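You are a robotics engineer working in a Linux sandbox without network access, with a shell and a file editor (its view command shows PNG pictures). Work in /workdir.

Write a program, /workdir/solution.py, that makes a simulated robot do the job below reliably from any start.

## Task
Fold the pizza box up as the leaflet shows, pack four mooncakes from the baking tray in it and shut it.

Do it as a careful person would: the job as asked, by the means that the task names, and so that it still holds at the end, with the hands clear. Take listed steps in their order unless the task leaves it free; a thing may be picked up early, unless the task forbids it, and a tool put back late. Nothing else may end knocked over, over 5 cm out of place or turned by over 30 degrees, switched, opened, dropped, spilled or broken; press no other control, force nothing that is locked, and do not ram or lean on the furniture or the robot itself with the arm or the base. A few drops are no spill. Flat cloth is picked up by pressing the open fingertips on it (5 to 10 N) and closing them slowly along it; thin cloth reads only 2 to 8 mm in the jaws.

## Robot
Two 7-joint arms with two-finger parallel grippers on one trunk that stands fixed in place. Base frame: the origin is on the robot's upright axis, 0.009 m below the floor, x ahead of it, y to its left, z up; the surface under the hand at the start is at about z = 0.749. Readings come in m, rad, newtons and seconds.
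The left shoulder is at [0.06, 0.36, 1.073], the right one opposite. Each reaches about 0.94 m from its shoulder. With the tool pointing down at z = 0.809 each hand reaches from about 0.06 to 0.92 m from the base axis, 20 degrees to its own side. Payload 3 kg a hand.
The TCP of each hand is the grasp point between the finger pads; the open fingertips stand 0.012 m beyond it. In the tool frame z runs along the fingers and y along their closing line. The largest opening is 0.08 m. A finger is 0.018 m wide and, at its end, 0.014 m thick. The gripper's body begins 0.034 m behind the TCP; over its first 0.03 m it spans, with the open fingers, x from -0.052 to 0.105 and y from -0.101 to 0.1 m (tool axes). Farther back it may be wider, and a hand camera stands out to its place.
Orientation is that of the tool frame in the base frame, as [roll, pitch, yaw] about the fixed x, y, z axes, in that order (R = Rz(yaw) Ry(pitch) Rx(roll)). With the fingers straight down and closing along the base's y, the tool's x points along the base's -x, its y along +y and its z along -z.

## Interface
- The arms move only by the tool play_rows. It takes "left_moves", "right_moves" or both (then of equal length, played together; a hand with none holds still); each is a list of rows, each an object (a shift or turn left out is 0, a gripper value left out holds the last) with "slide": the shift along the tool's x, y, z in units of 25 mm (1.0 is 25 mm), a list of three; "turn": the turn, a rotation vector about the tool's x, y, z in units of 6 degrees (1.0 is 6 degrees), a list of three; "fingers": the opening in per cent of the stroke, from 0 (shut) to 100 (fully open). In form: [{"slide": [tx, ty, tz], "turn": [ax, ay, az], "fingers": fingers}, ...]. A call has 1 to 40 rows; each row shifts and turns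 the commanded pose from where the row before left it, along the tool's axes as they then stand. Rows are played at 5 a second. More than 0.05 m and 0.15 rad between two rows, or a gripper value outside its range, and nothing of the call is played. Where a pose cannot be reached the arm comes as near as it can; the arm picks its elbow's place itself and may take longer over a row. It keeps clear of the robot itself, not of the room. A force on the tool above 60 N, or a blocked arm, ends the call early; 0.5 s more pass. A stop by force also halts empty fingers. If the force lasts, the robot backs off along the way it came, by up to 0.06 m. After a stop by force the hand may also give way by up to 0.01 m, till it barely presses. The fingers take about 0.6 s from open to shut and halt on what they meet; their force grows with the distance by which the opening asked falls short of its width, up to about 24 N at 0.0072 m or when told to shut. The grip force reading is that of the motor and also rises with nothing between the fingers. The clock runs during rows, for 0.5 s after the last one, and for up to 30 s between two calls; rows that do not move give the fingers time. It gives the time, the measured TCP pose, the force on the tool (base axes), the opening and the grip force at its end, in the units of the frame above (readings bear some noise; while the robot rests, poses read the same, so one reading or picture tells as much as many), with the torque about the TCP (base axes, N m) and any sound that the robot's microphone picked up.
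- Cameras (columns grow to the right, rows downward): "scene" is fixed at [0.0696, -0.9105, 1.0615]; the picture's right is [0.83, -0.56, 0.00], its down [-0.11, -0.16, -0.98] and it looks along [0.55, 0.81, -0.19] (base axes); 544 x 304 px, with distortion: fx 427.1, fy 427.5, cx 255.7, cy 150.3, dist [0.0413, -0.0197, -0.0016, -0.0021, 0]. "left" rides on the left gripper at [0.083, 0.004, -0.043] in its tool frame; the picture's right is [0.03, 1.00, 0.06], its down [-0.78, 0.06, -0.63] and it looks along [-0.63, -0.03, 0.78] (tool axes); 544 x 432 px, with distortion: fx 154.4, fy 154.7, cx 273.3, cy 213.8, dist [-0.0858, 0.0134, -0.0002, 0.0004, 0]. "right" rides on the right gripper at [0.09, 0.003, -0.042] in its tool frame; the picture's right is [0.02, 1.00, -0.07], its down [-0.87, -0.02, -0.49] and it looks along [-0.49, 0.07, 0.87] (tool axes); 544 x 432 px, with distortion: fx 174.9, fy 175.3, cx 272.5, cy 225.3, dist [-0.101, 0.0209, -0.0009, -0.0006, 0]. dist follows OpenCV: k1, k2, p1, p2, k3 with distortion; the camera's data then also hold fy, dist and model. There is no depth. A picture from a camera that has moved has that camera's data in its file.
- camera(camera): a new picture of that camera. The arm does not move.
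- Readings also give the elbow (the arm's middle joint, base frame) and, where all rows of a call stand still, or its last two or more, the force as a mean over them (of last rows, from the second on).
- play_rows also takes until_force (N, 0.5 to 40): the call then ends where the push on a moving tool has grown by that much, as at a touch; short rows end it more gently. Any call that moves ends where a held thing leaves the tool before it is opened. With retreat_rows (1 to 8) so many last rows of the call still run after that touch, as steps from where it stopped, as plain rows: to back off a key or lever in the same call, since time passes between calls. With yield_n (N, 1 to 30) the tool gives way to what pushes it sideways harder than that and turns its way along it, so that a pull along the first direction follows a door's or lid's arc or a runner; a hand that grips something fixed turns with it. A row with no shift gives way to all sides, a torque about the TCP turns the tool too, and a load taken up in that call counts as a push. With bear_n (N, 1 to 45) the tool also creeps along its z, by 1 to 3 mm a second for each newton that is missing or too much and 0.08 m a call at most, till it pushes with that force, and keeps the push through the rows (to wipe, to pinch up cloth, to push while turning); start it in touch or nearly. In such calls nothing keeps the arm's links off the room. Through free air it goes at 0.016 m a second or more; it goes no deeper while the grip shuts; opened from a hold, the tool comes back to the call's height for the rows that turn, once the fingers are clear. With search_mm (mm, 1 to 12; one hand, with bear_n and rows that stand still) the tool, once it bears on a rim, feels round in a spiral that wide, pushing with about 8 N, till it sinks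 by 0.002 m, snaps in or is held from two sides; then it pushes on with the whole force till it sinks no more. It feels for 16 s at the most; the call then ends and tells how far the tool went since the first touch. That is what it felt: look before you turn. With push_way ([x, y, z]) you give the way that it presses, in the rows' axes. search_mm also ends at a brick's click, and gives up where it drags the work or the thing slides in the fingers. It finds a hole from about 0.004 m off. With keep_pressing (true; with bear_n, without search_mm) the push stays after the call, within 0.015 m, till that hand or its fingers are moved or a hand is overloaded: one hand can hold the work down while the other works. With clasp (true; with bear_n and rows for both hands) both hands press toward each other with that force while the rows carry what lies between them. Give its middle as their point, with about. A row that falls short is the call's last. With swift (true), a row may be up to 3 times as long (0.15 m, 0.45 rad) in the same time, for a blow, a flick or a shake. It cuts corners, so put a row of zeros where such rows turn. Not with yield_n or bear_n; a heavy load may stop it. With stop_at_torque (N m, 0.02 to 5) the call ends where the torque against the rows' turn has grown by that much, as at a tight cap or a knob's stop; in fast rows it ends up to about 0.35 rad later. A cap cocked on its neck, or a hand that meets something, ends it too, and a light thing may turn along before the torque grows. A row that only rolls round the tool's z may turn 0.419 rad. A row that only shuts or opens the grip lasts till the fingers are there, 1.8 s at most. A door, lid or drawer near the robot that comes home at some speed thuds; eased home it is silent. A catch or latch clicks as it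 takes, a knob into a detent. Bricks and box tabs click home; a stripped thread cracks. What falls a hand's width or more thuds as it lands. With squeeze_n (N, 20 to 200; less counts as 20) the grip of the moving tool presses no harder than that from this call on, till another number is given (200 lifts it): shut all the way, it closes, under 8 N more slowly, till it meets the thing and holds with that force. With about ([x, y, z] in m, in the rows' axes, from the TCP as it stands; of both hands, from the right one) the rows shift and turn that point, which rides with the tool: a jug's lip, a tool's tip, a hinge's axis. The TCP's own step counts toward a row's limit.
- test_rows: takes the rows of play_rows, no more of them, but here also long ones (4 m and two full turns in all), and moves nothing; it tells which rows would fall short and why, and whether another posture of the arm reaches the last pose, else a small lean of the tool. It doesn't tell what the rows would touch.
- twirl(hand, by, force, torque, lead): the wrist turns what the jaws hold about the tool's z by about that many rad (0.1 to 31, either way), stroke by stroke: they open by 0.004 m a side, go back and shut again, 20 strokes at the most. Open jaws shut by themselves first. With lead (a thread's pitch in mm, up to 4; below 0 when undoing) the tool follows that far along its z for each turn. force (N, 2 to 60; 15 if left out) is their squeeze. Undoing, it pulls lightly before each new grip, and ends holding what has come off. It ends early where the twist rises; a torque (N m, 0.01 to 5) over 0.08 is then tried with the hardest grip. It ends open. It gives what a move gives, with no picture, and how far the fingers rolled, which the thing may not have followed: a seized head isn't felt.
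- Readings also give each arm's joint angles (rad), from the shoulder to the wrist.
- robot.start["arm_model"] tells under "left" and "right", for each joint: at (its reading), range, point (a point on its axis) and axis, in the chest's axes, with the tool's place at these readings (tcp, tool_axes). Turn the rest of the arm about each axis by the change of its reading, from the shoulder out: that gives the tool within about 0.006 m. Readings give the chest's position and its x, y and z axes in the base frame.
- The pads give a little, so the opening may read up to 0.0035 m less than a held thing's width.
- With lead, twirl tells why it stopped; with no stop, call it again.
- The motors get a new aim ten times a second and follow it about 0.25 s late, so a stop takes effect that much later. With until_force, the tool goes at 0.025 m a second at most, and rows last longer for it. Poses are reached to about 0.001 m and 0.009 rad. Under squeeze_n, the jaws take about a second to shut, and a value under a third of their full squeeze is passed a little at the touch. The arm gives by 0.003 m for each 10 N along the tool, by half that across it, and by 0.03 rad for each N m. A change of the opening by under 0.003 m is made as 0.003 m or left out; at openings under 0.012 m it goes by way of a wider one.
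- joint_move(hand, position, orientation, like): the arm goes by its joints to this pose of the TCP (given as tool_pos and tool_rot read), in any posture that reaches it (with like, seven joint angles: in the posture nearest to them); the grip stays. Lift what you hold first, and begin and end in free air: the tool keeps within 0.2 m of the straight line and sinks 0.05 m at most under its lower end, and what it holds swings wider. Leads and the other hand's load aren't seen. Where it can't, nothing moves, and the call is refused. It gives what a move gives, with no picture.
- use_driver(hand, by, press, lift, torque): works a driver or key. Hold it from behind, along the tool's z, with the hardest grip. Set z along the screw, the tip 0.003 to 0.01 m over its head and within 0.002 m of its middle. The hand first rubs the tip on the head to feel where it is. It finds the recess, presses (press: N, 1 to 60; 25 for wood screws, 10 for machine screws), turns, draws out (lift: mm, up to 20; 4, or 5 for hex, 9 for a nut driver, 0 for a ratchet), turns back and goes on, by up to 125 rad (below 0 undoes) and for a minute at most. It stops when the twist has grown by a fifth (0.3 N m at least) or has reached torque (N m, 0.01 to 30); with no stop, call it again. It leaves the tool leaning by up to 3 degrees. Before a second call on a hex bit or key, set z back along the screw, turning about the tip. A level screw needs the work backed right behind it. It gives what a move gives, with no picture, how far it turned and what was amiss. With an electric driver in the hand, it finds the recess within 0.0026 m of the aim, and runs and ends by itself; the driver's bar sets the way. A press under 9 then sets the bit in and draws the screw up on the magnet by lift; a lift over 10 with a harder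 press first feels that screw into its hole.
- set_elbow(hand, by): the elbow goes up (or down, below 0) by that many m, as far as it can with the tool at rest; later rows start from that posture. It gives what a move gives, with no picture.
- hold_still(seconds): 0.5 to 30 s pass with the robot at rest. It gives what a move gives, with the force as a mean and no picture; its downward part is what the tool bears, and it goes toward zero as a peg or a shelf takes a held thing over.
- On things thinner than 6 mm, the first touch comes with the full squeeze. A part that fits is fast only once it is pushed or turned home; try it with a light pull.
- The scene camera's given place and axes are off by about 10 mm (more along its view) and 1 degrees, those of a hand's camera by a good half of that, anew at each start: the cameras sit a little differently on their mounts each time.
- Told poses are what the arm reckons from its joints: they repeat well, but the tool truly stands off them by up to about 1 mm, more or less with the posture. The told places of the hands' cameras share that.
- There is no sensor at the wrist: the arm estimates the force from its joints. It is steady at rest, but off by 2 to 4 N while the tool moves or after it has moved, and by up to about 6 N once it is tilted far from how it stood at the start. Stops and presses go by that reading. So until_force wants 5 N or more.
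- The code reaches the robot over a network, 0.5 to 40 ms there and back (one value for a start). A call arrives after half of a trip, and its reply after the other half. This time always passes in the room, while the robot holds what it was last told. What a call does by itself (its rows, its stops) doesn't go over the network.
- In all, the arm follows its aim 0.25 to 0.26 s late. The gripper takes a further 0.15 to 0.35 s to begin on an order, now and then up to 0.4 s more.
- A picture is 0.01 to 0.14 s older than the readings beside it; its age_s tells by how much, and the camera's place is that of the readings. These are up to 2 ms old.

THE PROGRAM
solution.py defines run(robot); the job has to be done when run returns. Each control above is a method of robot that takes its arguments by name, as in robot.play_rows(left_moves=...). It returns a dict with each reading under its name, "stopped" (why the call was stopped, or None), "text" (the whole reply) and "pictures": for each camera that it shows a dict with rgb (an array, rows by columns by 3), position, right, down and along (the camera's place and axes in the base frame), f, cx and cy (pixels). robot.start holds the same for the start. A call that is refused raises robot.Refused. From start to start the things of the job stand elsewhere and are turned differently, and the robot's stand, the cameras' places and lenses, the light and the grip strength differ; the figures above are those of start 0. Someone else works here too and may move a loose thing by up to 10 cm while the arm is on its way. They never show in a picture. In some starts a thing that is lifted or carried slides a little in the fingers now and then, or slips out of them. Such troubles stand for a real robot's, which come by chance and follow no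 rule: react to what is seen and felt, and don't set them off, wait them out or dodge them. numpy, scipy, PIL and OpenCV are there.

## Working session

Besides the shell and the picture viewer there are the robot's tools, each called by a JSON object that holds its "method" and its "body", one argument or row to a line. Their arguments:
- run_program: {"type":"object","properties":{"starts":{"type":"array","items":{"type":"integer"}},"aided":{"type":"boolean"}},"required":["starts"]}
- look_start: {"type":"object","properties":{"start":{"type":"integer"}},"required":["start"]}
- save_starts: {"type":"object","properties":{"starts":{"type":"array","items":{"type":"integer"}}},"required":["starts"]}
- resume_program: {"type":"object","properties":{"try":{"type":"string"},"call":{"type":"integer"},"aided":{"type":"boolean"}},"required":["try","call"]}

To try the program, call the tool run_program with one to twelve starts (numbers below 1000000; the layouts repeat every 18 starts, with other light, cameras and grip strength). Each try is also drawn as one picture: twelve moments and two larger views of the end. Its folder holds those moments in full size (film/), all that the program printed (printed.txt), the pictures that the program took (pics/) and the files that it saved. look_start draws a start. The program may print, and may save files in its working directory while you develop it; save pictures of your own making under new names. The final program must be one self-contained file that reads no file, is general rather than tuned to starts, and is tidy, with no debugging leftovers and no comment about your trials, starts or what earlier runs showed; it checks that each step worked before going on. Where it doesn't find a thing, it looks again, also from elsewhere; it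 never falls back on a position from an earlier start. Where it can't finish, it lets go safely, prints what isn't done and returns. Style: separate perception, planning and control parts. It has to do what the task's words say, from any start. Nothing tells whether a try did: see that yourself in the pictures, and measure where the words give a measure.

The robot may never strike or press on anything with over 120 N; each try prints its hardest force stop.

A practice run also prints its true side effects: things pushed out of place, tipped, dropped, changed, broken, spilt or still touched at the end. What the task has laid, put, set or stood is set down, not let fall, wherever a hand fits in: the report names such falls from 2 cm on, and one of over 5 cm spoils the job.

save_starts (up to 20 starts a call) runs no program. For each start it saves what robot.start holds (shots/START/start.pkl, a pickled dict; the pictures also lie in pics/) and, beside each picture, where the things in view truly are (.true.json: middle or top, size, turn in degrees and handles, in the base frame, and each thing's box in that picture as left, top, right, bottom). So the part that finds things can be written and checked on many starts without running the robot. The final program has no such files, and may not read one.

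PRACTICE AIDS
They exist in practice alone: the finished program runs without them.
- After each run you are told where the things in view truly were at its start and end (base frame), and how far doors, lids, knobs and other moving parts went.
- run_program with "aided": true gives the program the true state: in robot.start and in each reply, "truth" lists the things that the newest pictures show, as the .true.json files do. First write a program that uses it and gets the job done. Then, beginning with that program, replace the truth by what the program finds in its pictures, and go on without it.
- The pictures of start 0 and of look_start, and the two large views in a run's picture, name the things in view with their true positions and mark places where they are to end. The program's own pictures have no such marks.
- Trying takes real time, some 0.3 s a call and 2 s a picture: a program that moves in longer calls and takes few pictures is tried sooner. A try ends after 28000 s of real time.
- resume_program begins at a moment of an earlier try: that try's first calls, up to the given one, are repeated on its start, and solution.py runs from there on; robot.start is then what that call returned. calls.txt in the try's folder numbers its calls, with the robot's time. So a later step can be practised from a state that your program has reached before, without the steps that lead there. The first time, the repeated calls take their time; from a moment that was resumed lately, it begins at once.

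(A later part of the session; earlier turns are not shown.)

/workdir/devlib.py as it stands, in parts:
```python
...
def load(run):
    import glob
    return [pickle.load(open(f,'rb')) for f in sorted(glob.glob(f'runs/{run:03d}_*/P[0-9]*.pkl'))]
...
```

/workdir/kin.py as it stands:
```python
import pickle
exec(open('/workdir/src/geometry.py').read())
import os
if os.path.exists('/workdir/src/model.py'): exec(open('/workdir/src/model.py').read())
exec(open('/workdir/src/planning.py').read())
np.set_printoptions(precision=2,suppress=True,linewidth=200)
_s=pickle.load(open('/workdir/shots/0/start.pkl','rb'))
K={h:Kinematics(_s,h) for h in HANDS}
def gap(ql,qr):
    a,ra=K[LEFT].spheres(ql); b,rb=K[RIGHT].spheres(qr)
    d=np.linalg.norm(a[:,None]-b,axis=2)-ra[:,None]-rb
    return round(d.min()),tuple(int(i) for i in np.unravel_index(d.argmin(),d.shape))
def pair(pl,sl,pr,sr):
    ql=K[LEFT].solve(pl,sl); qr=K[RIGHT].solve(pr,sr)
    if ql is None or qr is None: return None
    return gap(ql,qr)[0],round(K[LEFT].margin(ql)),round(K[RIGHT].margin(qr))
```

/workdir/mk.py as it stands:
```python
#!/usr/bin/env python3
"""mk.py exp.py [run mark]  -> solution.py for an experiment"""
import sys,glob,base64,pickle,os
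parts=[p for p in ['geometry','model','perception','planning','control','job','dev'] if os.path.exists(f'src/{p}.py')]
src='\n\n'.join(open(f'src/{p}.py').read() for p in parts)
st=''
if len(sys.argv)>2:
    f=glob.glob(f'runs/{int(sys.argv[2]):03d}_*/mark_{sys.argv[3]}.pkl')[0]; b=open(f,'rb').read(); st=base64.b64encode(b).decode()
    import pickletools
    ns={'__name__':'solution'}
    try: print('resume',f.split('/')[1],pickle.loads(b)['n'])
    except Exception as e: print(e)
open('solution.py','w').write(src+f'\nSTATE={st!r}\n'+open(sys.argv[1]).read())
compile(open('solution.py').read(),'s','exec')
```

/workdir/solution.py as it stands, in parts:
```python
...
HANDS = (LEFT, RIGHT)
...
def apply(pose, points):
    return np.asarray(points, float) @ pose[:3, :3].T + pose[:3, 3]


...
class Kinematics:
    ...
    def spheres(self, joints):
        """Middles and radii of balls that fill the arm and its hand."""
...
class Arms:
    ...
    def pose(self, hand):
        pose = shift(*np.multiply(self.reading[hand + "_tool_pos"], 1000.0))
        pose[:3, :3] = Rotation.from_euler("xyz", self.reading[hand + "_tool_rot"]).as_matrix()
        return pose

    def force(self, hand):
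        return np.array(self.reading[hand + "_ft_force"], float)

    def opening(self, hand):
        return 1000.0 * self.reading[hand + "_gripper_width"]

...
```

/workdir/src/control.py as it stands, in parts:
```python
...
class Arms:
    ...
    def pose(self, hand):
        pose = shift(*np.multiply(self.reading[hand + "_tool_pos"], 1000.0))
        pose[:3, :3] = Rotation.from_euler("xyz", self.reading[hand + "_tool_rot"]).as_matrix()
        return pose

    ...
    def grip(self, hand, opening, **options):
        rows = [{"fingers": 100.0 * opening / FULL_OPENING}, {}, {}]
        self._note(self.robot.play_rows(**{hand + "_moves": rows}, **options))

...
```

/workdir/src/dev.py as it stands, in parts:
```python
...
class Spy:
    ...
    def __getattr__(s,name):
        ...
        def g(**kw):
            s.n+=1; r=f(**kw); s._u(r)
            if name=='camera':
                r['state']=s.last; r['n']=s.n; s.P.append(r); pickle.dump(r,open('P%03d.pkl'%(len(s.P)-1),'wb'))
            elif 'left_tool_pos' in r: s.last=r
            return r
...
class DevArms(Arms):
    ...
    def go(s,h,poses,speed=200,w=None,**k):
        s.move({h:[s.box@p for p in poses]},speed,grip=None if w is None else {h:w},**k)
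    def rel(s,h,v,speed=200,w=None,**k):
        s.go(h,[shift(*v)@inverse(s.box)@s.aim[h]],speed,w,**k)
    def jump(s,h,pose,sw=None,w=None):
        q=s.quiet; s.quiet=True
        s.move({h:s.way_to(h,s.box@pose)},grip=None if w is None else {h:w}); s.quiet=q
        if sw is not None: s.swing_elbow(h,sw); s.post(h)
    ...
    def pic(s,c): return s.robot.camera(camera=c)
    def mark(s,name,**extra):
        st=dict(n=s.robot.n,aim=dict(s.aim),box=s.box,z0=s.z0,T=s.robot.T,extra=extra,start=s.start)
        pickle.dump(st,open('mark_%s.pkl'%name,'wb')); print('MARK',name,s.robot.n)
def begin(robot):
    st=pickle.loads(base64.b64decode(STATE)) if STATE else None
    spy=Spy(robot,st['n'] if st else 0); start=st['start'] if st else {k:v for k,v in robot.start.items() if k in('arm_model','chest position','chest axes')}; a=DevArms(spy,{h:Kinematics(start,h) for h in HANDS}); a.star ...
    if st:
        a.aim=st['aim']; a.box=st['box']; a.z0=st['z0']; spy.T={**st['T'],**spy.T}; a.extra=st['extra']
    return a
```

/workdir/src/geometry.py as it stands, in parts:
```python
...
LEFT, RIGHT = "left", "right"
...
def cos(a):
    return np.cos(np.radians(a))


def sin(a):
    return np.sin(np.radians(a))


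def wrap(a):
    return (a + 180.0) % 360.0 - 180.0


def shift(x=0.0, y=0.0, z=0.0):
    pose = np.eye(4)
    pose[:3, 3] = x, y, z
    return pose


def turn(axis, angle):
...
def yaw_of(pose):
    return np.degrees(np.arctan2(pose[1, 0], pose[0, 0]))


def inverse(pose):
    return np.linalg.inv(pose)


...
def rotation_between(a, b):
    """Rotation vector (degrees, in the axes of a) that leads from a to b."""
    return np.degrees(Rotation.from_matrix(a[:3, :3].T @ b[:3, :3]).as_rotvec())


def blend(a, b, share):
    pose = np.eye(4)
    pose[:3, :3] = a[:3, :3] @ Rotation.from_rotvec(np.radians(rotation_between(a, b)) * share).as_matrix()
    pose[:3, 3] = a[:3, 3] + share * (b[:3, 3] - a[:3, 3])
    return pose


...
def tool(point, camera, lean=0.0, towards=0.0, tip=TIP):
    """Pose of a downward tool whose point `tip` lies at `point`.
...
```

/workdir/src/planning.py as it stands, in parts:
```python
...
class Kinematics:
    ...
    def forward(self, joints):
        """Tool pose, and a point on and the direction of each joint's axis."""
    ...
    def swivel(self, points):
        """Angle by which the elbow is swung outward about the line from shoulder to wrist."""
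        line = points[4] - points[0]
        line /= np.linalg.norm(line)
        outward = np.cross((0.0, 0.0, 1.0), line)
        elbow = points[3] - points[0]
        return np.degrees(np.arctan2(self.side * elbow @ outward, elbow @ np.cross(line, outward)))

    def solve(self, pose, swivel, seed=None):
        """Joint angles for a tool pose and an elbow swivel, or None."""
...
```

{"method": "resume_program", "body": {
  "try": "022_start0",
  "call": 23,
  "aided": true
}}

```text
start 0: the program ran to its end; ended at 61 s after 14 calls; force stops 0; side effects: cake box left side is still touched; picture: runs/023_start0/film.png
truly, at the start (base frame, m): pizza box middle [0.562, -0.139, 0.75], turned -159.0 degrees; mooncake middle [0.57, 0.201, 0.764], turned 138.0 degrees; pizza box inside top [0.562, -0.141, 0.752], turned -159.0 degrees; mooncake middle [0.432, 0.214, 0.764], turned 69.0 degrees; mooncake middle [0.504, 0.127, 0.764], turned -104.0 degrees; mooncake middle [0.471, 0.26, 0.764], turned -56.0 degrees; pizza box left back ear middle [0.699, -0.205, 0.75], turned to 0.0 degrees (shut 90.0, open 0.0); pizza box back wall middle [0.601, -0.243, 0.75], turned to -0.0 degrees (shut 90.0, open 0.0); pizza box left side middle [0.661, -0.102, 0.75], turned to 0.0 degrees (shut 90.0, open 0.0); box leaflet middle [0.809, -0.042, 0.882], turned -80.0 degrees; pizza box left lid wing middle [0.729, -0.311, 0.75], turned to 0.0 degrees (shut 90.0, open 0.0); pizza box lid middle [0.638, -0.342, 0.75], turned to 0.0 degrees (shut 90.0, open 0.0); pizza box right back ear middle [0.502, -0.279, 0.75], turned to 0.0 degrees (shut 90.0, open 0.0); pizza box right side middle [0.463, -0.176, 0.75], turned to 0.0 degrees (shut 90.0, open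 0.0); pizza box left front ear middle [0.621, 0.003, 0.75], turned to -0.0 degrees (shut 90.0, open 0.0); pizza box front wall middle [0.523, -0.035, 0.75], turned to -0.0 degrees (shut 90.0, open 0.0)
truly, at the end (base frame, m): pizza box middle [0.482, -0.154, 0.761], turned -175.0 degrees; mooncake middle [0.57, 0.201, 0.764], turned 138.0 degrees; pizza box inside top [0.483, -0.156, 0.763], turned -175.0 degrees; mooncake middle [0.504, 0.127, 0.764], turned -104.0 degrees; pizza box left side middle [0.587, -0.145, 0.75], turned to 7.8 degrees (shut 90.0, open 0.0); pizza box right side middle [0.378, -0.164, 0.776], turned to 1.3 degrees (shut 90.0, open 0.0); pizza box left back ear middle [0.597, -0.254, 0.751], turned to 0.9 degrees (shut 90.0, open 0.0); pizza box right front ear middle [0.368, -0.052, 0.776], turned to -0.0 degrees (shut 90.0, open 0.0); pizza box left front ear middle [0.577, -0.033, 0.75], turned to 0.1 degrees (shut 90.0, open 0.0); pizza box right back ear middle [0.388, -0.273, 0.776], turned to -0.0 degrees (shut 90.0, open 0.0); pizza box back wall middle [0.492, -0.264, 0.762], turned to 1.4 degrees (shut 90.0, open 0.0); pizza box front wall middle [0.473, -0.044, 0.762], turned to 1.8 degrees (shut 90.0, open 0.0); pizza box wall top middle [0.47, -0.017, 0.763], turned to -0.0 degrees (shut 90.0, open 0.0); pizza box inner wall middle [0.468, 0.01, 0.764], turned to 0.0 degrees (shut 90.0, open 0.0); pizza box left lid wing middle [0.597, -0.364, 0.754], turned to 2.4 degrees (shut 90.0, open 0.0); pizza box lid middle [0.502, -0.369, 0.766], turned to 0.9 degrees (shut 90.0, open 0.0)
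truly, parts that move: pizza box left back ear turns from 90 (shut) to 0 (open) degrees: 0 at the start, 0 to 0.9 on the way, 0.9 at the end; pizza box back wall turns from 90 (shut) to 0 (open) degrees: -0 at the start, -0 to 14.1 on the way, 1.4 at the end; pizza box left side turns from 90 (shut) to 0 (open) degrees: 0 at the start, 0 to 42.5 on the way, 7.8 at the end; pizza box left lid wing turns from 90 (shut) to 0 (open) degrees: 0 at the start, 0 to 4.2 on the way, 2.4 at the end; pizza box lid turns from 90 (shut) to 0 (open) degrees: 0 at the start, 0 to 6 on the way, 0.9 at the end; pizza box right back ear turns from 90 (shut) to 0 (open) degrees: 0 at the start, -0.1 to 0 on the way, -0 at the end; pizza box right side turns from 90 (shut) to 0 (open) degrees: 0 at the start, 0 to 5.7 on the way, 1.3 at the end; pizza box left front ear turns from 90 (shut) to 0 (open) degrees: -0 at the start, -0 to 0.1 on the way, 0.1 at the end
26 l -10,-141,0 e 0.5,-3.7,0.3 F -2,-7,2 w0 #-1,1,1 y0 t0 
28 l -9,-140,17 e 0.6,-3.1,0.7 F 1,-5,0 w0 #-1,2,8 y0 t5 LS5
29 l -10,-137,32 e 0.3,-2.8,-0.2 F -0,-6,-0 w0 #-1,3,14 y0 t9 LS9 RS2 BW3
30 l -10,-133,49 e 0.3,-2.9,0.4 F -1,-7,-1 w0 #-0,4,21 y0 t14 LS14 RS4 FW2 BW4
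31 l -10,-120,80 e 0.0,-3.0,0.5 F -0,-7,0 w0 #-0,8,34 y0 t23 LS23 RS5 FW2 BW7
32 l -10,-98,109 e 0.1,-0.8,0.8 F 2,-4,-2 w0 #-0,15,47 y0 t34 LS33 RS5 FW2 BW10
33 l -10,-75,135 e 0.2,-1.4,0.5 F 4,-5,-3 w0 #-1,24,57 y0 t43 LS42 RS6 FW2 BW14
36 l -9,-128,58 e 0.8,-1.0,1.3 F 0,-2,2 w0 #-0,6,26 y0 t18 LS18 RS2 FW3 BW4 LID2 LW3
37 l -10,-147,62 e -0.2,0.5,1.2 F -0,1,0 w0 #-1,2,12 y0 t8 LS8 FW2 LW2
MARK tilted 37
```

```bash
cd /workdir && cat > tmp/e2.py <<'EOF'
def run(robot):
    a=begin(robot)
    X=-10
    F=lambda y,z:tool((X,y,z),180,35,-90,tip=(0,-30,12))
    arc=lambda t,r:(81.6-r*cos(t),1.5+r*sin(t))
    def G(t,ab):
        y,z=arc(t,163.2); return tool((X,y-28*cos(ab),z+28*sin(ab)),180,90-ab,-90,tip=(0,0,0))
    a.go(LEFT,[F(-150,60),F(-140,10)],100,w=60)
    a.go(LEFT,[F(-121,10)],40)
    a.go(LEFT,[F(*arc(6,200)),F(*arc(15,196))],60)
    a.go(LEFT,[G(25,55),G(35,55)],60)
    a.pic('left')
    a.grip(LEFT,0)
    a.go(LEFT,[G(t,65-t/3.5) for t in (30,25,20,15,10,5,0)],60)
    a.pic('left')
    a.rel(RIGHT,(0,0,70),100)
    S=lambda y,z:tool((50,y,z),0,tip=(0,-40,12))
    a.jump(RIGHT,S(135,70),40)
    a.go(RIGHT,[S(135,5)],100)
    a.pic('right')
    a.mark('rs')
    a.go(RIGHT,[S(81.6+48*cos(t)+1.5*sin(t),max(5,48*sin(t)-9)) for t in (15,25,35,45)],40)
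    a.go(RIGHT,[S(95,25)],40)
    a.pic('scene')
EOF
./mk.py tmp/e2.py 23 tilted
```

```text
resume 023_start0 37
```

{"method": "resume_program", "body": {
  "try": "023_start0",
  "call": 37,
  "aided": true
}}

```text
start 0: the program crashed; ended at 66 s after 4 calls; force stops 0; side effects: cake box right side is still touched; cake box left side is still touched; picture: runs/024_start0/film.png
truly, at the start (base frame, m): pizza box middle [0.562, -0.139, 0.75], turned -159.0 degrees; mooncake middle [0.57, 0.201, 0.764], turned 138.0 degrees; pizza box inside top [0.562, -0.141, 0.752], turned -159.0 degrees; mooncake middle [0.432, 0.214, 0.764], turned 69.0 degrees; mooncake middle [0.504, 0.127, 0.764], turned -104.0 degrees; mooncake middle [0.471, 0.26, 0.764], turned -56.0 degrees; pizza box left back ear middle [0.699, -0.205, 0.75], turned to 0.0 degrees (shut 90.0, open 0.0); pizza box back wall middle [0.601, -0.243, 0.75], turned to -0.0 degrees (shut 90.0, open 0.0); pizza box left side middle [0.661, -0.102, 0.75], turned to 0.0 degrees (shut 90.0, open 0.0); box leaflet middle [0.809, -0.042, 0.882], turned -80.0 degrees; pizza box left lid wing middle [0.729, -0.311, 0.75], turned to 0.0 degrees (shut 90.0, open 0.0); pizza box lid middle [0.638, -0.342, 0.75], turned to 0.0 degrees (shut 90.0, open 0.0); pizza box right back ear middle [0.502, -0.279, 0.75], turned to 0.0 degrees (shut 90.0, open 0.0); pizza box right side middle [0.463, -0.176, 0.75], turned to 0.0 degrees (shut 90.0, open 0.0); pizza box left front ear middle [0.621, 0.003, 0.75], turned to -0.0 degrees (shut 90.0, open 0.0); pizza box front wall middle [0.523, -0.035, 0.75], turned to -0.0 degrees (shut 90.0, open 0.0)
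truly, at the end (base frame, m): pizza box middle [0.49, -0.153, 0.786], turned -175.0 degrees; mooncake middle [0.57, 0.201, 0.764], turned 138.0 degrees; pizza box inside top [0.491, -0.155, 0.787], turned -175.0 degrees; mooncake middle [0.504, 0.127, 0.764], turned -104.0 degrees; pizza box left side middle [0.587, -0.145, 0.75], turned to 25.6 degrees (shut 90.0, open 0.0); pizza box right side middle [0.395, -0.162, 0.832], turned to 1.5 degrees (shut 90.0, open 0.0); pizza box left back ear middle [0.597, -0.254, 0.751], turned to 0.9 degrees (shut 90.0, open 0.0); pizza box right front ear middle [0.386, -0.05, 0.832], turned to -0.0 degrees (shut 90.0, open 0.0); pizza box right back ear middle [0.405, -0.271, 0.832], turned to -0.0 degrees (shut 90.0, open 0.0); pizza box left front ear middle [0.577, -0.033, 0.75], turned to 0.1 degrees (shut 90.0, open 0.0); pizza box back wall middle [0.501, -0.263, 0.789], turned to 7.4 degrees (shut 90.0, open 0.0); pizza box front wall middle [0.481, -0.043, 0.787], turned to 2.7 degrees (shut 90.0, open 0.0); pizza box wall top middle [0.479, -0.016, 0.788], turned to -0.0 degrees (shut 90.0, open 0.0); pizza box inner wall middle [0.477, 0.011, 0.789], turned to 0.0 degrees (shut 90.0, open 0.0); pizza box left lid wing middle [0.604, -0.361, 0.764], turned to 2.4 degrees (shut 90.0, open 0.0); pizza box lid middle [0.518, -0.366, 0.805], turned to 2.9 degrees (shut 90.0, open 0.0)
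truly, parts that move: pizza box left back ear turns from 90 (shut) to 0 (open) degrees: 0 at the start, 0 to 0.9 on the way, 0.9 at the end; pizza box back wall turns from 90 (shut) to 0 (open) degrees: -0 at the start, -0 to 14.1 on the way, 7.4 at the end; pizza box left side turns from 90 (shut) to 0 (open) degrees: 0 at the start, 0 to 42.5 on the way, 25.6 at the end; pizza box left lid wing turns from 90 (shut) to 0 (open) degrees: 0 at the start, 0 to 4.2 on the way, 2.4 at the end; pizza box lid turns from 90 (shut) to 0 (open) degrees: 0 at the start, 0 to 6 on the way, 2.9 at the end; pizza box right back ear turns from 90 (shut) to 0 (open) degrees: 0 at the start, -0.1 to 0 on the way, -0 at the end; pizza box right side turns from 90 (shut) to 0 (open) degrees: 0 at the start, 0 to 5.7 on the way, 1.5 at the end; pizza box left front ear turns from 90 (shut) to 0 (open) degrees: -0 at the start, -0 to 0.1 on the way, 0.1 at the end
38 l -10,-115,28 e 0.3,0.5,0.4 F 2,-1,1 w60 #-1,2,12 y0 t8 LS8 FW2 LW2
39 l -10,-96,28 e 0.1,-0.1,1.1 F 2,-2,-0 w60 #-1,2,12 y0 t8 LS8 FW2 LW2
40 l -10,-83,71 e 0.1,-0.2,1.1 F 1,-2,-1 w60 #-0,6,27 y0 t18 LS18 FW2 BW5 LID2 LW2
41 l -9,-70,94 e 0.0,0.0,0.0 F 1,-3,-2 w60 #-1,10,37 y0 t26 LS26 FW3 BW7 LID3 LW2 left hand out of reach, approached as far as the arm can: row 4 (row 4: the arm would meet the other arm; short by 0.007 m and 0.0 rad)
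Traceback (most recent call last):
  File "solution.py", line 359, in run
    a.go(LEFT,[G(25,55),G(35,55)],60)
    ~~~~^^^^^^^^^^^^^^^^^^^^^^^^^^^^^
  File "solution.py", line 328, in go
    s.move({h:[s.box@p for p in poses]},speed,grip=None if w is None else {h:w},**k)
    ~~~~~~^^^^^^^^^^^^^^^^^^^^^^^^^^^^^^^^^^^^^^^^^^^^^^^^^^^^^^^^^^^^^^^^^^^^^^^^^^
  File "solution.py", line 318, in move
    try: Arms.move(s,paths,*a,**k)
         ~~~~~~~~~^^^^^^^^^^^^^^^^
  File "solution.py", line 245, in move
    raise Failed("a move ended early: %s" % (self.reading["stopped"] or "out of reach"))
<run_path>.Failed: a move ended early: out of reach
```

```bash
cd /workdir && cat >> kin.py <<'EOF'
def follow(k,q,pose,W=None):
    for _ in range(6):
        now,points,axes=k.forward(q)
        miss=np.r_[(pose[:3,3]-now[:3,3])/1000,now[:3,:3]@np.radians(rotation_between(now,pose))]
        if np.abs(miss).max()<1e-5: break
        J=np.r_[np.cross(axes,now[:3,3]-points).T/1000,axes.T]
        q=q+J.T@np.linalg.solve(J@J.T+1e-6*np.eye(6),miss)
    return q
EOF
python3 - <<'EOF'
from kin import *
st=pickle.load(open('runs/020_start0/mark_pushed.pkl','rb')); B=st['box']
H=lambda z:B@tool((10,108,z),90,8,90,tip=(8,0,12))
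q=np.array([-1.1, 0.77, 1.16, 2.08, -0.92, 0.94, 0.49]); k=K[RIGHT]
start=st['aim'][RIGHT]; pose=B@shift(x=150)@inverse(B)@H(100); roll=wrap(yaw_of(inverse(start)@pose)); roll=-abs(roll)
for s in np.linspace(0,1,25): q=follow(k,q,blend(start,pose@turn('z',-roll),s)@turn('z',s*roll))
for s in np.linspace(0,1,8): q=follow(k,q,blend(pose,H(20),s))
q=follow(k,q,H(3)); print(q,k.swivel(k.forward(q)[1]))
qr=np.array([-0.74, 1.31, 1.2, 1.94, -1.32, 1.21, -2.15])
for sl in (-10,0,15,30): print(sl,gap(K[LEFT].solve(B@tool((-9,-70,94),180,35,-90),sl),qr))
q=np.array([0.63, 0.65, 0.44, 2.05, -0.52, 0.55, -0.04]); k=K[LEFT]; p0=k.forward(q)[0]
for s in np.linspace(0,1,8): q=follow(k,q,blend(p0,B@tool((-9,-70,94),180,35,-90),s))
print(q,k.swivel(k.forward(q)[1]),gap(q,qr))
from devlib import load
for p in load(23): print(p['state']['left_joint angles'],p['state']['right_joint angles'])
EOF
```

```text
[-0.74  1.31  1.21  1.94 -1.32  1.22 -2.15] 66.76597688128966
-10 (12, (33, 13))
0 (12, (33, 13))
15 (12, (33, 13))
30 (12, (33, 13))
[ 1.    0.49  0.06  2.04 -1.12  0.65  0.5 ] 1.6810799741243356 (12, (33, 13))
[0.641, 0.709, 0.412, 2.009, -0.539, 0.532, -0.052] [-0.74, 1.306, 1.201, 1.944, -1.325, 1.206, -2.147]
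[1.131, 0.424, 0.009, 2.075, -1.335, 0.833, 0.716] [-0.74, 1.306, 1.201, 1.943, -1.325, 1.204, -2.143]
[1.131, 0.424, 0.009, 2.075, -1.335, 0.833, 0.716] [-0.74, 1.306, 1.201, 1.943, -1.325, 1.204, -2.143]
```

```bash
cd /workdir && sed -i 's/extra=extra,start=s.start)/extra=extra,start=s.start,reading={k:v for k,v in s.reading.items() if "joint" in k or "width" in k})/' src/dev.py && cat > dry.py <<'EOF'
"""dry run of solution.py on a kinematic mock: prints arm clearance and joint margins per call"""
import sys,os,base64,io,contextlib
from kin import *
import kin
class Mock:
    class Refused(Exception): pass
    def __init__(s,reading,n=0,z0=749.1,verbose=True):
        s.q={h:np.array(reading[h+'_joint angles']) for h in HANDS}; s.w={h:reading[h+'_gripper_width'] for h in HANDS}
        s.aim={h:K[h].forward(s.q[h])[0] for h in HANDS}; s.n=n; s.z0=z0; s.log=[]; s.verbose=verbose
        s.start={**kin._s,**s.reply()}
    def reply(s):
        r=dict(time=0,stopped=None,text='',pictures={})
        for h in HANDS:
            r[h+'_tool_pos']=s.aim[h][:3,3]/1000; r[h+'_tool_rot']=Rotation.from_matrix(s.aim[h][:3,:3]).as_euler('xyz')
            r[h+'_ft_force']=[0,0,0]; r[h+'_gripper_width']=s.w[h]; r[h+'_joint angles']=list(s.q[h]); r[h+'_finger_force']=0
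        return r
    def play_rows(s,**kw):
        s.n+=1; hs=[h for h in HANDS if h+'_moves' in kw]; g=(999,); m=(999,); low=999; tr=999; err=0
        for i in range(len(kw[hs[0]+'_moves'])):
            for h in hs:
                row=kw[h+'_moves'][i]; d=shift(*np.multiply(row.get('slide',[0,0,0]),25)); d[:3,:3]=Rotation.from_rotvec(np.radians(np.multiply(row.get('turn',[0,0,0]),6))).as_matrix()
                s.aim[h]=s.aim[h]@d; s.q[h]=follow(K[h],s.q[h],s.aim[h])
                err=max(err,np.linalg.norm(K[h].forward(s.q[h])[0][:3,3]-s.aim[h][:3,3]))
                if 'fingers' in row: s.w[h]=row['fingers']*0.0008
                mm=np.degrees(np.minimum(s.q[h]-K[h].limits[:,0],K[h].limits[:,1]-s.q[h])); m=min(m,(round(mm.min()),h[0]+str(mm.argmin()+1)))
                c,r=K[h].spheres(s.q[h]); tr=min(tr,(np.hypot(c[3:,0],c[3:,1])-r[3:]).min())
                low=min(low,apply(s.aim[h],[(0,100,-34),(0,-100,-34),(105,0,-34),(-52,0,-43)])[:,2].min()-s.z0)
            g=min(g,gap(s.q[LEFT],s.q[RIGHT]))
        s.log.append((s.n,g,m,low,tr,err))
        if s.verbose and (s.verbose>1 or g[0]<35 or m[0]<12 or low<8 or tr<170 or err>1): print(s.n,''.join(h[0] for h in hs),'gap',g,'margin',m,'low %.0f trunk %.0f err %.0f'%(low,tr,err),'sw',[round(K[h].swivel(K[h].forward(s.q[h])[1])) for h in HANDS],file=sys.stderr)
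        return s.reply()
    def joint_move(s,hand,position,orientation,like): s.n+=1; s.q[hand]=np.array(like); return s.reply()
    def hold_still(s,**k): s.n+=1; return s.reply()
    def camera(s,**k): s.n+=1; return dict(pictures={})
if __name__=='__main__':
    ns={}; exec(open('/workdir/solution.py').read(),ns)
    st=pickle.loads(base64.b64decode(ns['STATE'])) if ns['STATE'] else None
    m=Mock(st['reading'] if st else kin._s,st['n'] if st else 0,verbose=len(sys.argv))
    if st: m.aim=dict(st['aim'])
    os.makedirs('/tmp/dry',exist_ok=True); os.chdir('/tmp/dry')
    with contextlib.redirect_stdout(io.StringIO()): ns['run'](m)
    print('dry ok',m.n)
EOF
python3 - <<'EOF'
import pickle
from devlib import load
f='runs/023_start0/mark_tilted.pkl'; st=pickle.load(open(f,'rb')); st['reading']={k:v for k,v in load(23)[-1]['state'].items() if 'joint' in k or 'width' in k}; pickle.dump(st,open(f,'wb'))
EOF
cat > tmp/e2.py <<'EOF'
def run(robot):
    a=begin(robot)
    X=-50
    F=lambda y,z:tool((X,y,z),180,35,-90,tip=(0,-30,12))
    arc=lambda t,r:(81.6-r*cos(t),1.5+r*sin(t))
    def G(t,ab):
        y,z=arc(t,163.2); return tool((X,y-28*cos(ab),z+28*sin(ab)),180,90-ab,-90,tip=(0,0,0))@turn('y',-10)
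    a.go(LEFT,[F(-150,60),F(-140,10)],100,w=60)
    a.go(LEFT,[F(-121,10)],40)
    a.go(LEFT,[F(*arc(6,200)),F(*arc(15,196))],60)
    a.go(LEFT,[G(20,55)],60)
    a.pic('left')
    a.grip(LEFT,0)
    a.go(LEFT,[G(t,65-t/2) for t in (15,10,5,0)],60)
    a.pic('left')
    a.rel(RIGHT,(0,0,70),100)
    S=lambda y,z:tool((50,y,z),0,tip=(0,-30,12))
    a.jump(RIGHT,S(140,70),40,w=60)
    a.go(RIGHT,[S(140,5)],100)
    a.pic('right')
    a.mark('rs')
    a.go(RIGHT,[S(81.6+48*cos(t)+1.5*sin(t),max(5,48*sin(t)-9)) for t in (15,25,35,45)],40)
    a.go(RIGHT,[S(95,25)],40)
    a.pic('scene')
EOF
./mk.py tmp/e2.py 23 tilted; python3 dry.py v
```

```text
resume 023_start0 37
dry ok 5338 l gap (70, (34, 13)) margin (47, 'l4') low 8 trunk 116 err 0 sw [0, 66]
39 l gap (81, (34, 13)) margin (51, 'l4') low 8 trunk 117 err 0 sw [-1, 66]
40 l gap (56, (34, 13)) margin (50, 'l4') low 14 trunk 122 err 0 sw [0, 66]
41 l gap (60, (33, 13)) margin (48, 'l4') low 50 trunk 136 err 0 sw [-2, 66]
43 l gap (62, (33, 13)) margin (48, 'l4') low 50 trunk 138 err 0 sw [-2, 66]
44 l gap (66, (33, 13)) margin (47, 'l6') low 15 trunk 138 err 0 sw [-1, 66]
46 r gap (86, (34, 13)) margin (24, 'r2') low 40 trunk 483 err 0 sw [-1, 66]
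47 r gap (90, (33, 33)) margin (29, 'r2') low 94 trunk 481 err 0 sw [-1, 55]
49 r gap (84, (33, 34)) margin (46, 'r2') low 51 trunk 475 err 0 sw [-1, 41]
51 r gap (73, (33, 34)) margin (46, 'r2') low 51 trunk 460 err 0 sw [-1, 39]
52 r gap (65, (33, 34)) margin (46, 'r4') low 71 trunk 444 err 0 sw [-1, 38]
```

{"method": "resume_program", "body": {
  "try": "023_start0",
  "call": 37,
  "aided": true
}}

```text
start 0: the program ran to its end; ended at 81 s after 16 calls; force stops 0; side effects: cake box right side is still touched; cake box left side is still touched; picture: runs/025_start0/film.png
truly, at the start (base frame, m): pizza box middle [0.562, -0.139, 0.75], turned -159.0 degrees; mooncake middle [0.57, 0.201, 0.764], turned 138.0 degrees; pizza box inside top [0.562, -0.141, 0.752], turned -159.0 degrees; mooncake middle [0.432, 0.214, 0.764], turned 69.0 degrees; mooncake middle [0.504, 0.127, 0.764], turned -104.0 degrees; mooncake middle [0.471, 0.26, 0.764], turned -56.0 degrees; pizza box left back ear middle [0.699, -0.205, 0.75], turned to 0.0 degrees (shut 90.0, open 0.0); pizza box back wall middle [0.601, -0.243, 0.75], turned to -0.0 degrees (shut 90.0, open 0.0); pizza box left side middle [0.661, -0.102, 0.75], turned to 0.0 degrees (shut 90.0, open 0.0); box leaflet middle [0.809, -0.042, 0.882], turned -80.0 degrees; pizza box left lid wing middle [0.729, -0.311, 0.75], turned to 0.0 degrees (shut 90.0, open 0.0); pizza box lid middle [0.638, -0.342, 0.75], turned to 0.0 degrees (shut 90.0, open 0.0); pizza box right back ear middle [0.502, -0.279, 0.75], turned to 0.0 degrees (shut 90.0, open 0.0); pizza box right side middle [0.463, -0.176, 0.75], turned to 0.0 degrees (shut 90.0, open 0.0); pizza box left front ear middle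 [0.621, 0.003, 0.75], turned to -0.0 degrees (shut 90.0, open 0.0); pizza box front wall middle [0.523, -0.035, 0.75], turned to -0.0 degrees (shut 90.0, open 0.0)
truly, at the end (base frame, m): pizza box middle [0.476, -0.156, 0.75], turned -176.0 degrees; mooncake middle [0.57, 0.201, 0.764], turned 138.0 degrees; pizza box inside top [0.476, -0.158, 0.752], turned -176.0 degrees; mooncake middle [0.432, 0.214, 0.764], turned 69.0 degrees; mooncake middle [0.504, 0.127, 0.764], turned -104.0 degrees; mooncake middle [0.471, 0.26, 0.764], turned -56.0 degrees; pizza box right side middle [0.385, -0.162, 0.773], turned to 66.0 degrees (shut 90.0, open 0.0); pizza box left side middle [0.568, -0.15, 0.772], turned to 64.0 degrees (shut 90.0, open 0.0); pizza box right front ear middle [0.377, -0.05, 0.773], turned to -0.0 degrees (shut 90.0, open 0.0); pizza box left back ear middle [0.575, -0.26, 0.772], turned to 0.9 degrees (shut 90.0, open 0.0); pizza box back wall middle [0.483, -0.267, 0.75], turned to 0.0 degrees (shut 90.0, open 0.0); pizza box front wall middle [0.469, -0.046, 0.751], turned to 0.9 degrees (shut 90.0, open 0.0); pizza box wall top middle [0.467, -0.018, 0.751], turned to -0.0 degrees (shut 90.0, open 0.0); pizza box inner wall middle [0.465, 0.009, 0.752], turned to 0.0 degrees (shut 90.0, open 0.0); pizza box right back ear middle [0.392, -0.272, 0.772], turned to -0.0 degrees (shut 90.0, open 0.0); pizza box left front ear middle [0.56, -0.038, 0.772], turned to 0.1 degrees (shut 90.0, open 0.0)
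truly, parts that move: pizza box left back ear turns from 90 (shut) to 0 (open) degrees: 0 at the start, 0 to 0.9 on the way, 0.9 at the end; pizza box back wall turns from 90 (shut) to 0 (open) degrees: -0 at the start, -0.1 to 5.3 on the way, 0 at the end; pizza box left side turns from 90 (shut) to 0 (open) degrees: 0 at the start, 0 to 64 on the way, 64 at the end; pizza box left lid wing turns from 90 (shut) to 0 (open) degrees: 0 at the start, 0 to 2.5 on the way, 1.4 at the end; pizza box lid turns from 90 (shut) to 0 (open) degrees: 0 at the start, -0.1 to 2.6 on the way, -0 at the end; pizza box right back ear turns from 90 (shut) to 0 (open) degrees: 0 at the start, 0 to 0 on the way, -0 at the end; pizza box right side turns from 90 (shut) to 0 (open) degrees: 0 at the start, 0 to 66 on the way, 66 at the end; pizza box left front ear turns from 90 (shut) to 0 (open) degrees: -0 at the start, -0 to 0.1 on the way, 0.1 at the end
38 l -50,-114,28 e -0.1,1.2,0.7 F 2,-2,0 w60 #-1,2,12 y0 t8 LS8 FW2 LW2
39 l -50,-96,28 e 0.1,0.9,0.7 F 2,-1,0 w60 #-1,2,12 y0 t8 LS8 FW2 LW2
40 l -50,-83,70 e -0.2,0.4,0.8 F 1,-4,-1 w60 #-0,6,27 y0 t18 LS18 FW2 BW5 LID2 LW2
41 l -48,-80,71 e 0.2,0.5,0.7 F 2,-2,-0 w60 #-0,6,28 y0 t19 LS19 FW3 BW5 LID2 LW2
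43 l -48,-79,71 e 0.2,1.9,0.3 F 3,2,1 w3 #-0,7,30 y0 t21 LS20 RS33 FW3 BW5 LID3 LW2
44 l -48,-88,18 e 0.4,0.8,1.3 F -0,0,3 w3 #-1,2,3 y0 t1 RS62
46 r 11,100,61 e 0.8,-0.6,0.0 F -0,-0,-1 w80 #-1,1,2 y0 t1 LS10 RS63
48 r posture [-0.75, 0.83, 1.06, 2.11, -1.02, 0.86, -0.71] sw 40 lag [-0.2  0.3 -0.1]
49 r 50,110,5 e -0.1,0.1,-0.1 F 0,-0,0 w60 #-1,1,2 y0 t1 LS10 RS63
MARK rs 50
51 r 51,89,26 e 1.1,2.0,1.0 F 4,5,-2 w61 #0,-2,2 y0 t0 LS34 RS66
52 r 51,68,27 e 1.2,2.4,2.2 F 3,5,5 w62 #1,-4,1 y-1 t0 LS64 RS66
```

```bash
cd /workdir && cat > tmp/e2.py <<'EOF'
def run(robot):
    a=begin(robot); a.quiet=True
    S=lambda y,z:tool((50,y,z),0,tip=(0,-30,12))
    a.go(RIGHT,[S(135,2)]+[S(81.6+48*cos(t)+1.5*sin(t),max(2,48*sin(t)-9)) for t in (10,15,25,35,45)]+[S(111,15)],50)
    a.quiet=False
    a.grip(RIGHT,0)
    a.grip(LEFT,40)
    a.rel(RIGHT,(0,0,-3),40)
    a.quiet=True
    O=lambda y,z,lean=0:tool((-50,y,z),180,10,180,tip=(0,14,12))
    a.rel(LEFT,(0,-20,45),100)
    a.go(LEFT,[O(-140,65)],w=0)
    a.go(LEFT,[O(-135,12)])
    a.pic('left'); a.quiet=False
    Q=lambda t,r=36:O(-81.6-r*cos(t)-1.5*sin(t),1.5+r*sin(t)-1.5*cos(t))
    a.go(LEFT,[O(-122,16),O(-105,32),Q(90),Q(110),Q(125)],60)
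    a.go(LEFT,[Q(140),Q(155)],40)
    a.go(LEFT,[Q(125),Q(100),O(-110,35)],80)
    a.pic('left')
    def ear(sx,sy,th,ph,s=38,r=22):
        u=np.array([0,sy*cos(th),sin(th)]); n=np.array([0,-sy*sin(th),cos(th)]); e=np.array([sx,0,0])
        p=np.array([sx*83.2,sy*81.6,1.5])+r*u+s*(cos(ph)*e+sin(ph)*n)
        m=-sin(ph)*e+cos(ph)*n
        m2=m[:2]/np.linalg.norm(m[:2]); off=1.5+9*abs(m2[0])+14*abs(m2[1])
        return (p[0]-off*m2[0],p[1]-off*m2[1],p[2]-4)
    a.go(LEFT,[tool((-120,-130,25),180,10,180)])
    for ph0,ph1 in ((0,91),(105,136)):
        a.go(LEFT,[tool(ear(-1,-1,70,ph),180,10,180) for ph in range(ph0,ph1,15)],60)
    a.go(LEFT,[tool(ear(-1,-1,70,ph),180,10,180) for ph in range(120,30,-20)],100)
    a.pic('left')
    a.quiet=True
    a.rel(LEFT,(0,0,60))
    a.go(LEFT,[tool((-120,110,80),180,15,180),tool((-120,110,22),180,15,180)])
    a.quiet=False
    for ph0,ph1 in ((0,91),(105,121)):
        a.go(LEFT,[tool(ear(-1,1,90,ph),180,15,180) for ph in range(ph0,ph1,15)],60)
    a.go(LEFT,[tool(ear(-1,1,90,ph),180,15,180) for ph in range(100,20,-20)],100)
    a.rel(LEFT,(0,0,60))
    a.pic('left'); a.pic('right')
    a.mark('ears')
EOF
./mk.py tmp/e2.py 25 rs; sed -i 's/tr<170/tr<100/' dry.py; python3 dry.py
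```

```text
resume 025_start0 50
dry ok 75
```

{"method": "resume_program", "body": {
  "try": "025_start0",
  "call": 50,
  "aided": true
}}

```text
start 0: the program crashed; ended at 84 s after 5 calls; force stops 0; side effects: cake box right side is still touched; cake box left side is still touched; picture: runs/026_start0/film.png
truly, at the start (base frame, m): pizza box middle [0.562, -0.139, 0.75], turned -159.0 degrees; mooncake middle [0.57, 0.201, 0.764], turned 138.0 degrees; pizza box inside top [0.562, -0.141, 0.752], turned -159.0 degrees; mooncake middle [0.432, 0.214, 0.764], turned 69.0 degrees; mooncake middle [0.504, 0.127, 0.764], turned -104.0 degrees; mooncake middle [0.471, 0.26, 0.764], turned -56.0 degrees; pizza box left back ear middle [0.699, -0.205, 0.75], turned to 0.0 degrees (shut 90.0, open 0.0); pizza box back wall middle [0.601, -0.243, 0.75], turned to -0.0 degrees (shut 90.0, open 0.0); pizza box left side middle [0.661, -0.102, 0.75], turned to 0.0 degrees (shut 90.0, open 0.0); box leaflet middle [0.809, -0.042, 0.882], turned -80.0 degrees; pizza box left lid wing middle [0.729, -0.311, 0.75], turned to 0.0 degrees (shut 90.0, open 0.0); pizza box lid middle [0.638, -0.342, 0.75], turned to 0.0 degrees (shut 90.0, open 0.0); pizza box right back ear middle [0.502, -0.279, 0.75], turned to 0.0 degrees (shut 90.0, open 0.0); pizza box right side middle [0.463, -0.176, 0.75], turned to 0.0 degrees (shut 90.0, open 0.0); pizza box left front ear middle [0.621, 0.003, 0.75], turned to -0.0 degrees (shut 90.0, open 0.0); pizza box front wall middle [0.523, -0.035, 0.75], turned to -0.0 degrees (shut 90.0, open 0.0)
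truly, at the end (base frame, m): pizza box middle [0.447, -0.165, 0.77], turned 176.0 degrees; mooncake middle [0.57, 0.201, 0.764], turned 138.0 degrees; pizza box inside top [0.448, -0.167, 0.772], turned 176.0 degrees; mooncake middle [0.432, 0.214, 0.764], turned 69.0 degrees; mooncake middle [0.504, 0.127, 0.764], turned -104.0 degrees; pizza box left side middle [0.551, -0.172, 0.756], turned to 20.8 degrees (shut 90.0, open 0.0); pizza box right side middle [0.353, -0.159, 0.807], turned to 39.0 degrees (shut 90.0, open 0.0); pizza box right front ear middle [0.361, -0.046, 0.806], turned to -0.0 degrees (shut 90.0, open 0.0); pizza box left back ear middle [0.543, -0.282, 0.758], turned to 0.9 degrees (shut 90.0, open 0.0); pizza box front wall middle [0.455, -0.055, 0.769], turned to 0.3 degrees (shut 90.0, open 0.0); pizza box wall top middle [0.456, -0.028, 0.769], turned to -0.0 degrees (shut 90.0, open 0.0); pizza box left front ear middle [0.558, -0.06, 0.754], turned to 0.1 degrees (shut 90.0, open 0.0); pizza box back wall middle [0.44, -0.276, 0.772], turned to 0.7 degrees (shut 90.0, open 0.0); pizza box right back ear middle [0.346, -0.269, 0.809], turned to -0.0 degrees (shut 90.0, open 0.0); pizza box inner wall middle [0.458, -0.001, 0.768], turned to -0.0 degrees (shut 90.0, open 0.0); pizza box left lid wing middle [0.527, -0.391, 0.756], turned to 1.5 degrees (shut 90.0, open 0.0)
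truly, parts that move: pizza box left back ear turns from 90 (shut) to 0 (open) degrees: 0 at the start, 0 to 0.9 on the way, 0.9 at the end; pizza box back wall turns from 90 (shut) to 0 (open) degrees: -0 at the start, -0 to 5.3 on the way, 0.7 at the end; pizza box left side turns from 90 (shut) to 0 (open) degrees: 0 at the start, 0 to 47.8 on the way, 20.8 at the end; pizza box left lid wing turns from 90 (shut) to 0 (open) degrees: 0 at the start, 0 to 2.5 on the way, 1.5 at the end; pizza box lid turns from 90 (shut) to 0 (open) degrees: 0 at the start, -0.1 to 2.6 on the way, -0 at the end; pizza box right back ear turns from 90 (shut) to 0 (open) degrees: 0 at the start, 0 to 0 on the way, -0 at the end; pizza box right side turns from 90 (shut) to 0 (open) degrees: 0 at the start, 0 to 69.1 on the way, 39 at the end; pizza box left front ear turns from 90 (shut) to 0 (open) degrees: -0 at the start, -0 to 0.1 on the way, 0.1 at the end
52 r 55,94,30 e 4.8,12.5,14.9 F 13,29,28 w8 #1,-14,1 y-2 t0 LS48 RS69
53 l -48,-91,16 e -0.4,-2.6,0.2 F -1,-9,1 w42 #-2,-25,1 y-2 t0 LS38 RS65
54 r 52,89,23 e 1.4,7.7,11.1 F 2,18,21 w10 #-2,-26,1 y-2 t0 LS34 RS65
55 l -48,-107,61 e 0.0,0.0,0.0 F 1,0,-1 w40 #7,-34,21 y-9 t13 LS21 RS39 stopped in row 3 (right hand): the held thing left the tool; the commanded pose is now the measured one
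Traceback (most recent call last):
  File "solution.py", line 359, in run
    a.rel(LEFT,(0,-20,45),100)
    ~~~~~^^^^^^^^^^^^^^^^^^^^^
  File "solution.py", line 330, in rel
    s.go(h,[shift(*v)@inverse(s.box)@s.aim[h]],speed,w,**k)
    ~~~~^^^^^^^^^^^^^^^^^^^^^^^^^^^^^^^^^^^^^^^^^^^^^^^^^^^
  File "solution.py", line 328, in go
    s.move({h:[s.box@p for p in poses]},speed,grip=None if w is None else {h:w},**k)
    ~~~~~~^^^^^^^^^^^^^^^^^^^^^^^^^^^^^^^^^^^^^^^^^^^^^^^^^^^^^^^^^^^^^^^^^^^^^^^^^^
  File "solution.py", line 318, in move
    try: Arms.move(s,paths,*a,**k)
         ~~~~~~~~~^^^^^^^^^^^^^^^^
  File "solution.py", line 245, in move
    raise Failed("a move ended early: %s" % (self.reading["stopped"] or "out of reach"))
<run_path>.Failed: a move ended early: stopped in row 3 (right hand): the held thing left the tool; the commanded pose is now the measured one
```

```bash
cd /workdir && python3 - <<'EOF'
s=open('tmp/e2.py').read()
i=s.index("    a.go(RIGHT,[S(135,2)]"); j=s.index("    a.go(LEFT,[O(-135,12)])")
s=s[:i]+'''    a.quiet=False
    a.go(RIGHT,[S(135,2)]+[S(81.6+48*cos(t)+1.5*sin(t),max(2,48*sin(t)-8)) for t in (10,15,25,35,45,55,65,75,80)],50)
    a.grip(RIGHT,24)
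    a.go(RIGHT,[tool((50,80,39),0),tool((50,80,15),0)],60)
    a.grip(RIGHT,0)
    a.grip(LEFT,50)
    a.rel(RIGHT,(0,0,-3),40)
    a.quiet=True
    O=lambda y,z,lean=0:tool((-50,y,z),180,10,180,tip=(0,14,12))
    a.rel(LEFT,(0,-25,8),100)
    a.rel(LEFT,(0,-10,35),100)
    a.go(LEFT,[O(-140,65)],w=0)
'''+s[j:]
open('tmp/e2.py','w').write(s)
EOF
./mk.py tmp/e2.py 25 rs; python3 dry.py
```

```text
resume 025_start0 50
dry ok 78
```

{"method": "resume_program", "body": {
  "try": "025_start0",
  "call": 50,
  "aided": true
}}

```text
start 0: the program ran to its end; ended at 113 s after 28 calls; force stops 0; side effects: cake box left side is still touched; picture: runs/027_start0/film.png
truly, at the start (base frame, m): pizza box middle [0.562, -0.139, 0.75], turned -159.0 degrees; mooncake middle [0.57, 0.201, 0.764], turned 138.0 degrees; pizza box inside top [0.562, -0.141, 0.752], turned -159.0 degrees; mooncake middle [0.432, 0.214, 0.764], turned 69.0 degrees; mooncake middle [0.504, 0.127, 0.764], turned -104.0 degrees; mooncake middle [0.471, 0.26, 0.764], turned -56.0 degrees; pizza box left back ear middle [0.699, -0.205, 0.75], turned to 0.0 degrees (shut 90.0, open 0.0); pizza box back wall middle [0.601, -0.243, 0.75], turned to -0.0 degrees (shut 90.0, open 0.0); pizza box left side middle [0.661, -0.102, 0.75], turned to 0.0 degrees (shut 90.0, open 0.0); box leaflet middle [0.809, -0.042, 0.882], turned -80.0 degrees; pizza box left lid wing middle [0.729, -0.311, 0.75], turned to 0.0 degrees (shut 90.0, open 0.0); pizza box lid middle [0.638, -0.342, 0.75], turned to 0.0 degrees (shut 90.0, open 0.0); pizza box right back ear middle [0.502, -0.279, 0.75], turned to 0.0 degrees (shut 90.0, open 0.0); pizza box right side middle [0.463, -0.176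, 0.75], turned to 0.0 degrees (shut 90.0, open 0.0); pizza box left front ear middle [0.621, 0.003, 0.75], turned to -0.0 degrees (shut 90.0, open 0.0); pizza box front wall middle [0.523, -0.035, 0.75], turned to -0.0 degrees (shut 90.0, open 0.0)
truly, at the end (base frame, m): pizza box middle [0.48, -0.155, 0.75], turned -175.0 degrees; mooncake middle [0.57, 0.201, 0.764], turned 138.0 degrees; pizza box inside top [0.48, -0.156, 0.752], turned -175.0 degrees; mooncake middle [0.432, 0.214, 0.764], turned 69.0 degrees; mooncake middle [0.504, 0.127, 0.764], turned -104.0 degrees; mooncake middle [0.471, 0.26, 0.764], turned -56.0 degrees; pizza box left side middle [0.561, -0.148, 0.775], turned to 89.8 degrees (shut 90.0, open 0.0); pizza box left back ear middle [0.57, -0.258, 0.774], turned to 0.9 degrees (shut 90.0, open 0.0); pizza box left front ear middle [0.528, -0.052, 0.774], turned to 59.1 degrees (shut 90.0, open 0.0); pizza box back wall middle [0.489, -0.265, 0.75], turned to 0.0 degrees (shut 90.0, open 0.0); pizza box wall top middle [0.469, -0.017, 0.75], turned to -0.0 degrees (shut 90.0, open 0.0); pizza box front wall middle [0.471, -0.044, 0.75], turned to 0.0 degrees (shut 90.0, open 0.0); pizza box inner wall middle [0.466, 0.01, 0.75], turned to 0.0 degrees (shut 90.0, open 0.0); pizza box right front ear middle [0.405, -0.067, 0.784], turned to 68.7 degrees (shut 90.0, open 0.0); pizza box left lid wing middle [0.594, -0.365, 0.751], turned to 1.4 degrees (shut 90.0, open 0.0); pizza box right side middle [0.389, -0.162, 0.772], turned to 64.7 degrees (shut 90.0, open 0.0)
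truly, parts that move: pizza box left back ear turns from 90 (shut) to 0 (open) degrees: 0 at the start, 0 to 0.9 on the way, 0.9 at the end; pizza box back wall turns from 90 (shut) to 0 (open) degrees: -0 at the start, -0 to -0 on the way, 0 at the end; pizza box left side turns from 90 (shut) to 0 (open) degrees: 0 at the start, 0 to 99.3 on the way, 89.8 at the end; pizza box left lid wing turns from 90 (shut) to 0 (open) degrees: 0 at the start, 0 to 1.4 on the way, 1.4 at the end; pizza box lid turns from 90 (shut) to 0 (open) degrees: 0 at the start, 0 to 0 on the way, 0 at the end; pizza box right back ear turns from 90 (shut) to 0 (open) degrees: 0 at the start, -5.1 to 0 on the way, -0.7 at the end; pizza box right side turns from 90 (shut) to 0 (open) degrees: 0 at the start, 0 to 140 on the way, 64.7 at the end; pizza box left front ear turns from 90 (shut) to 0 (open) degrees: -0 at the start, -0 to 119 on the way, 59.1 at the end
51 r 50,63,41 e 0.3,1.4,1.8 F 1,4,1 w61 #0,-1,2 y0 t0 LS75 RS65
52 r 50,62,41 e 0.1,0.9,1.7 F 3,2,1 w25 #0,-1,2 y0 t0 LS99 RS65
53 r 50,80,16 e 0.3,0.2,0.6 F -1,2,1 w24 #-1,1,2 y0 t0 LS75 RS64
54 r 50,81,16 e 0.4,1.0,1.2 F -1,3,1 w3 #0,-0,2 y0 t0 LS91 RS64
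55 l -48,-85,18 e -0.2,3.1,2.0 F 0,1,4 w49 #0,-1,1 y0 t0 LS90 RS37
56 r 50,80,16 e 0.1,0.4,4.1 F -1,-2,10 w3 #0,-1,1 y0 t0 LS89 RS37
62 l -51,-76,32 e -0.8,-0.1,0.3 F -5,-6,3 w0 #-1,-0,1 y0 t0 LS90 RS123
63 l -50,-66,24 e -0.1,-2.0,5.5 F -8,-10,14 w0 #0,1,1 y-1 t0 LS90 RS140 RFE-5 RBE-5
64 l -50,-123,36 e 0.3,1.2,0.8 F -1,1,-0 w0 #0,1,1 y-1 t0 LS90 RS71
66 l -119,-130,26 e 0.5,0.1,0.7 F 0,0,1 w0 #-1,1,1 y-1 t0 LS90 RS71
67 l -93,-52,32 e 0.7,1.1,0.6 F -3,-1,1 w0 #0,1,1 y0 t0 LS90 RS72 RFE91
68 l -68,-51,28 e 0.7,0.3,0.8 F -2,1,1 w0 #0,1,1 y0 t0 LS90 RS72 RFE138
69 l -124,-79,27 e 0.6,0.6,0.3 F 0,0,0 w0 #0,1,1 y0 t0 LS90 RS65 RFE69
73 l -93,45,20 e 0.7,1.1,0.7 F -1,0,0 w0 #0,-0,1 y0 t0 LS90 RS65 LFE90 RFE69
74 l -78,41,20 e 0.3,0.9,0.8 F -1,-1,1 w0 #0,-0,1 y0 t0 LS90 RS65 LFE119 RFE69
75 l -123,72,20 e 1.0,0.9,0.6 F -1,-1,0 w0 #0,-0,1 y0 t0 LS90 RS65 LFE59 RFE69
76 l -123,71,80 e 0.5,-0.1,0.2 F 1,0,1 w0 #0,-0,1 y0 t0 LS90 RS65 LFE59 RFE69
MARK ears 78
```

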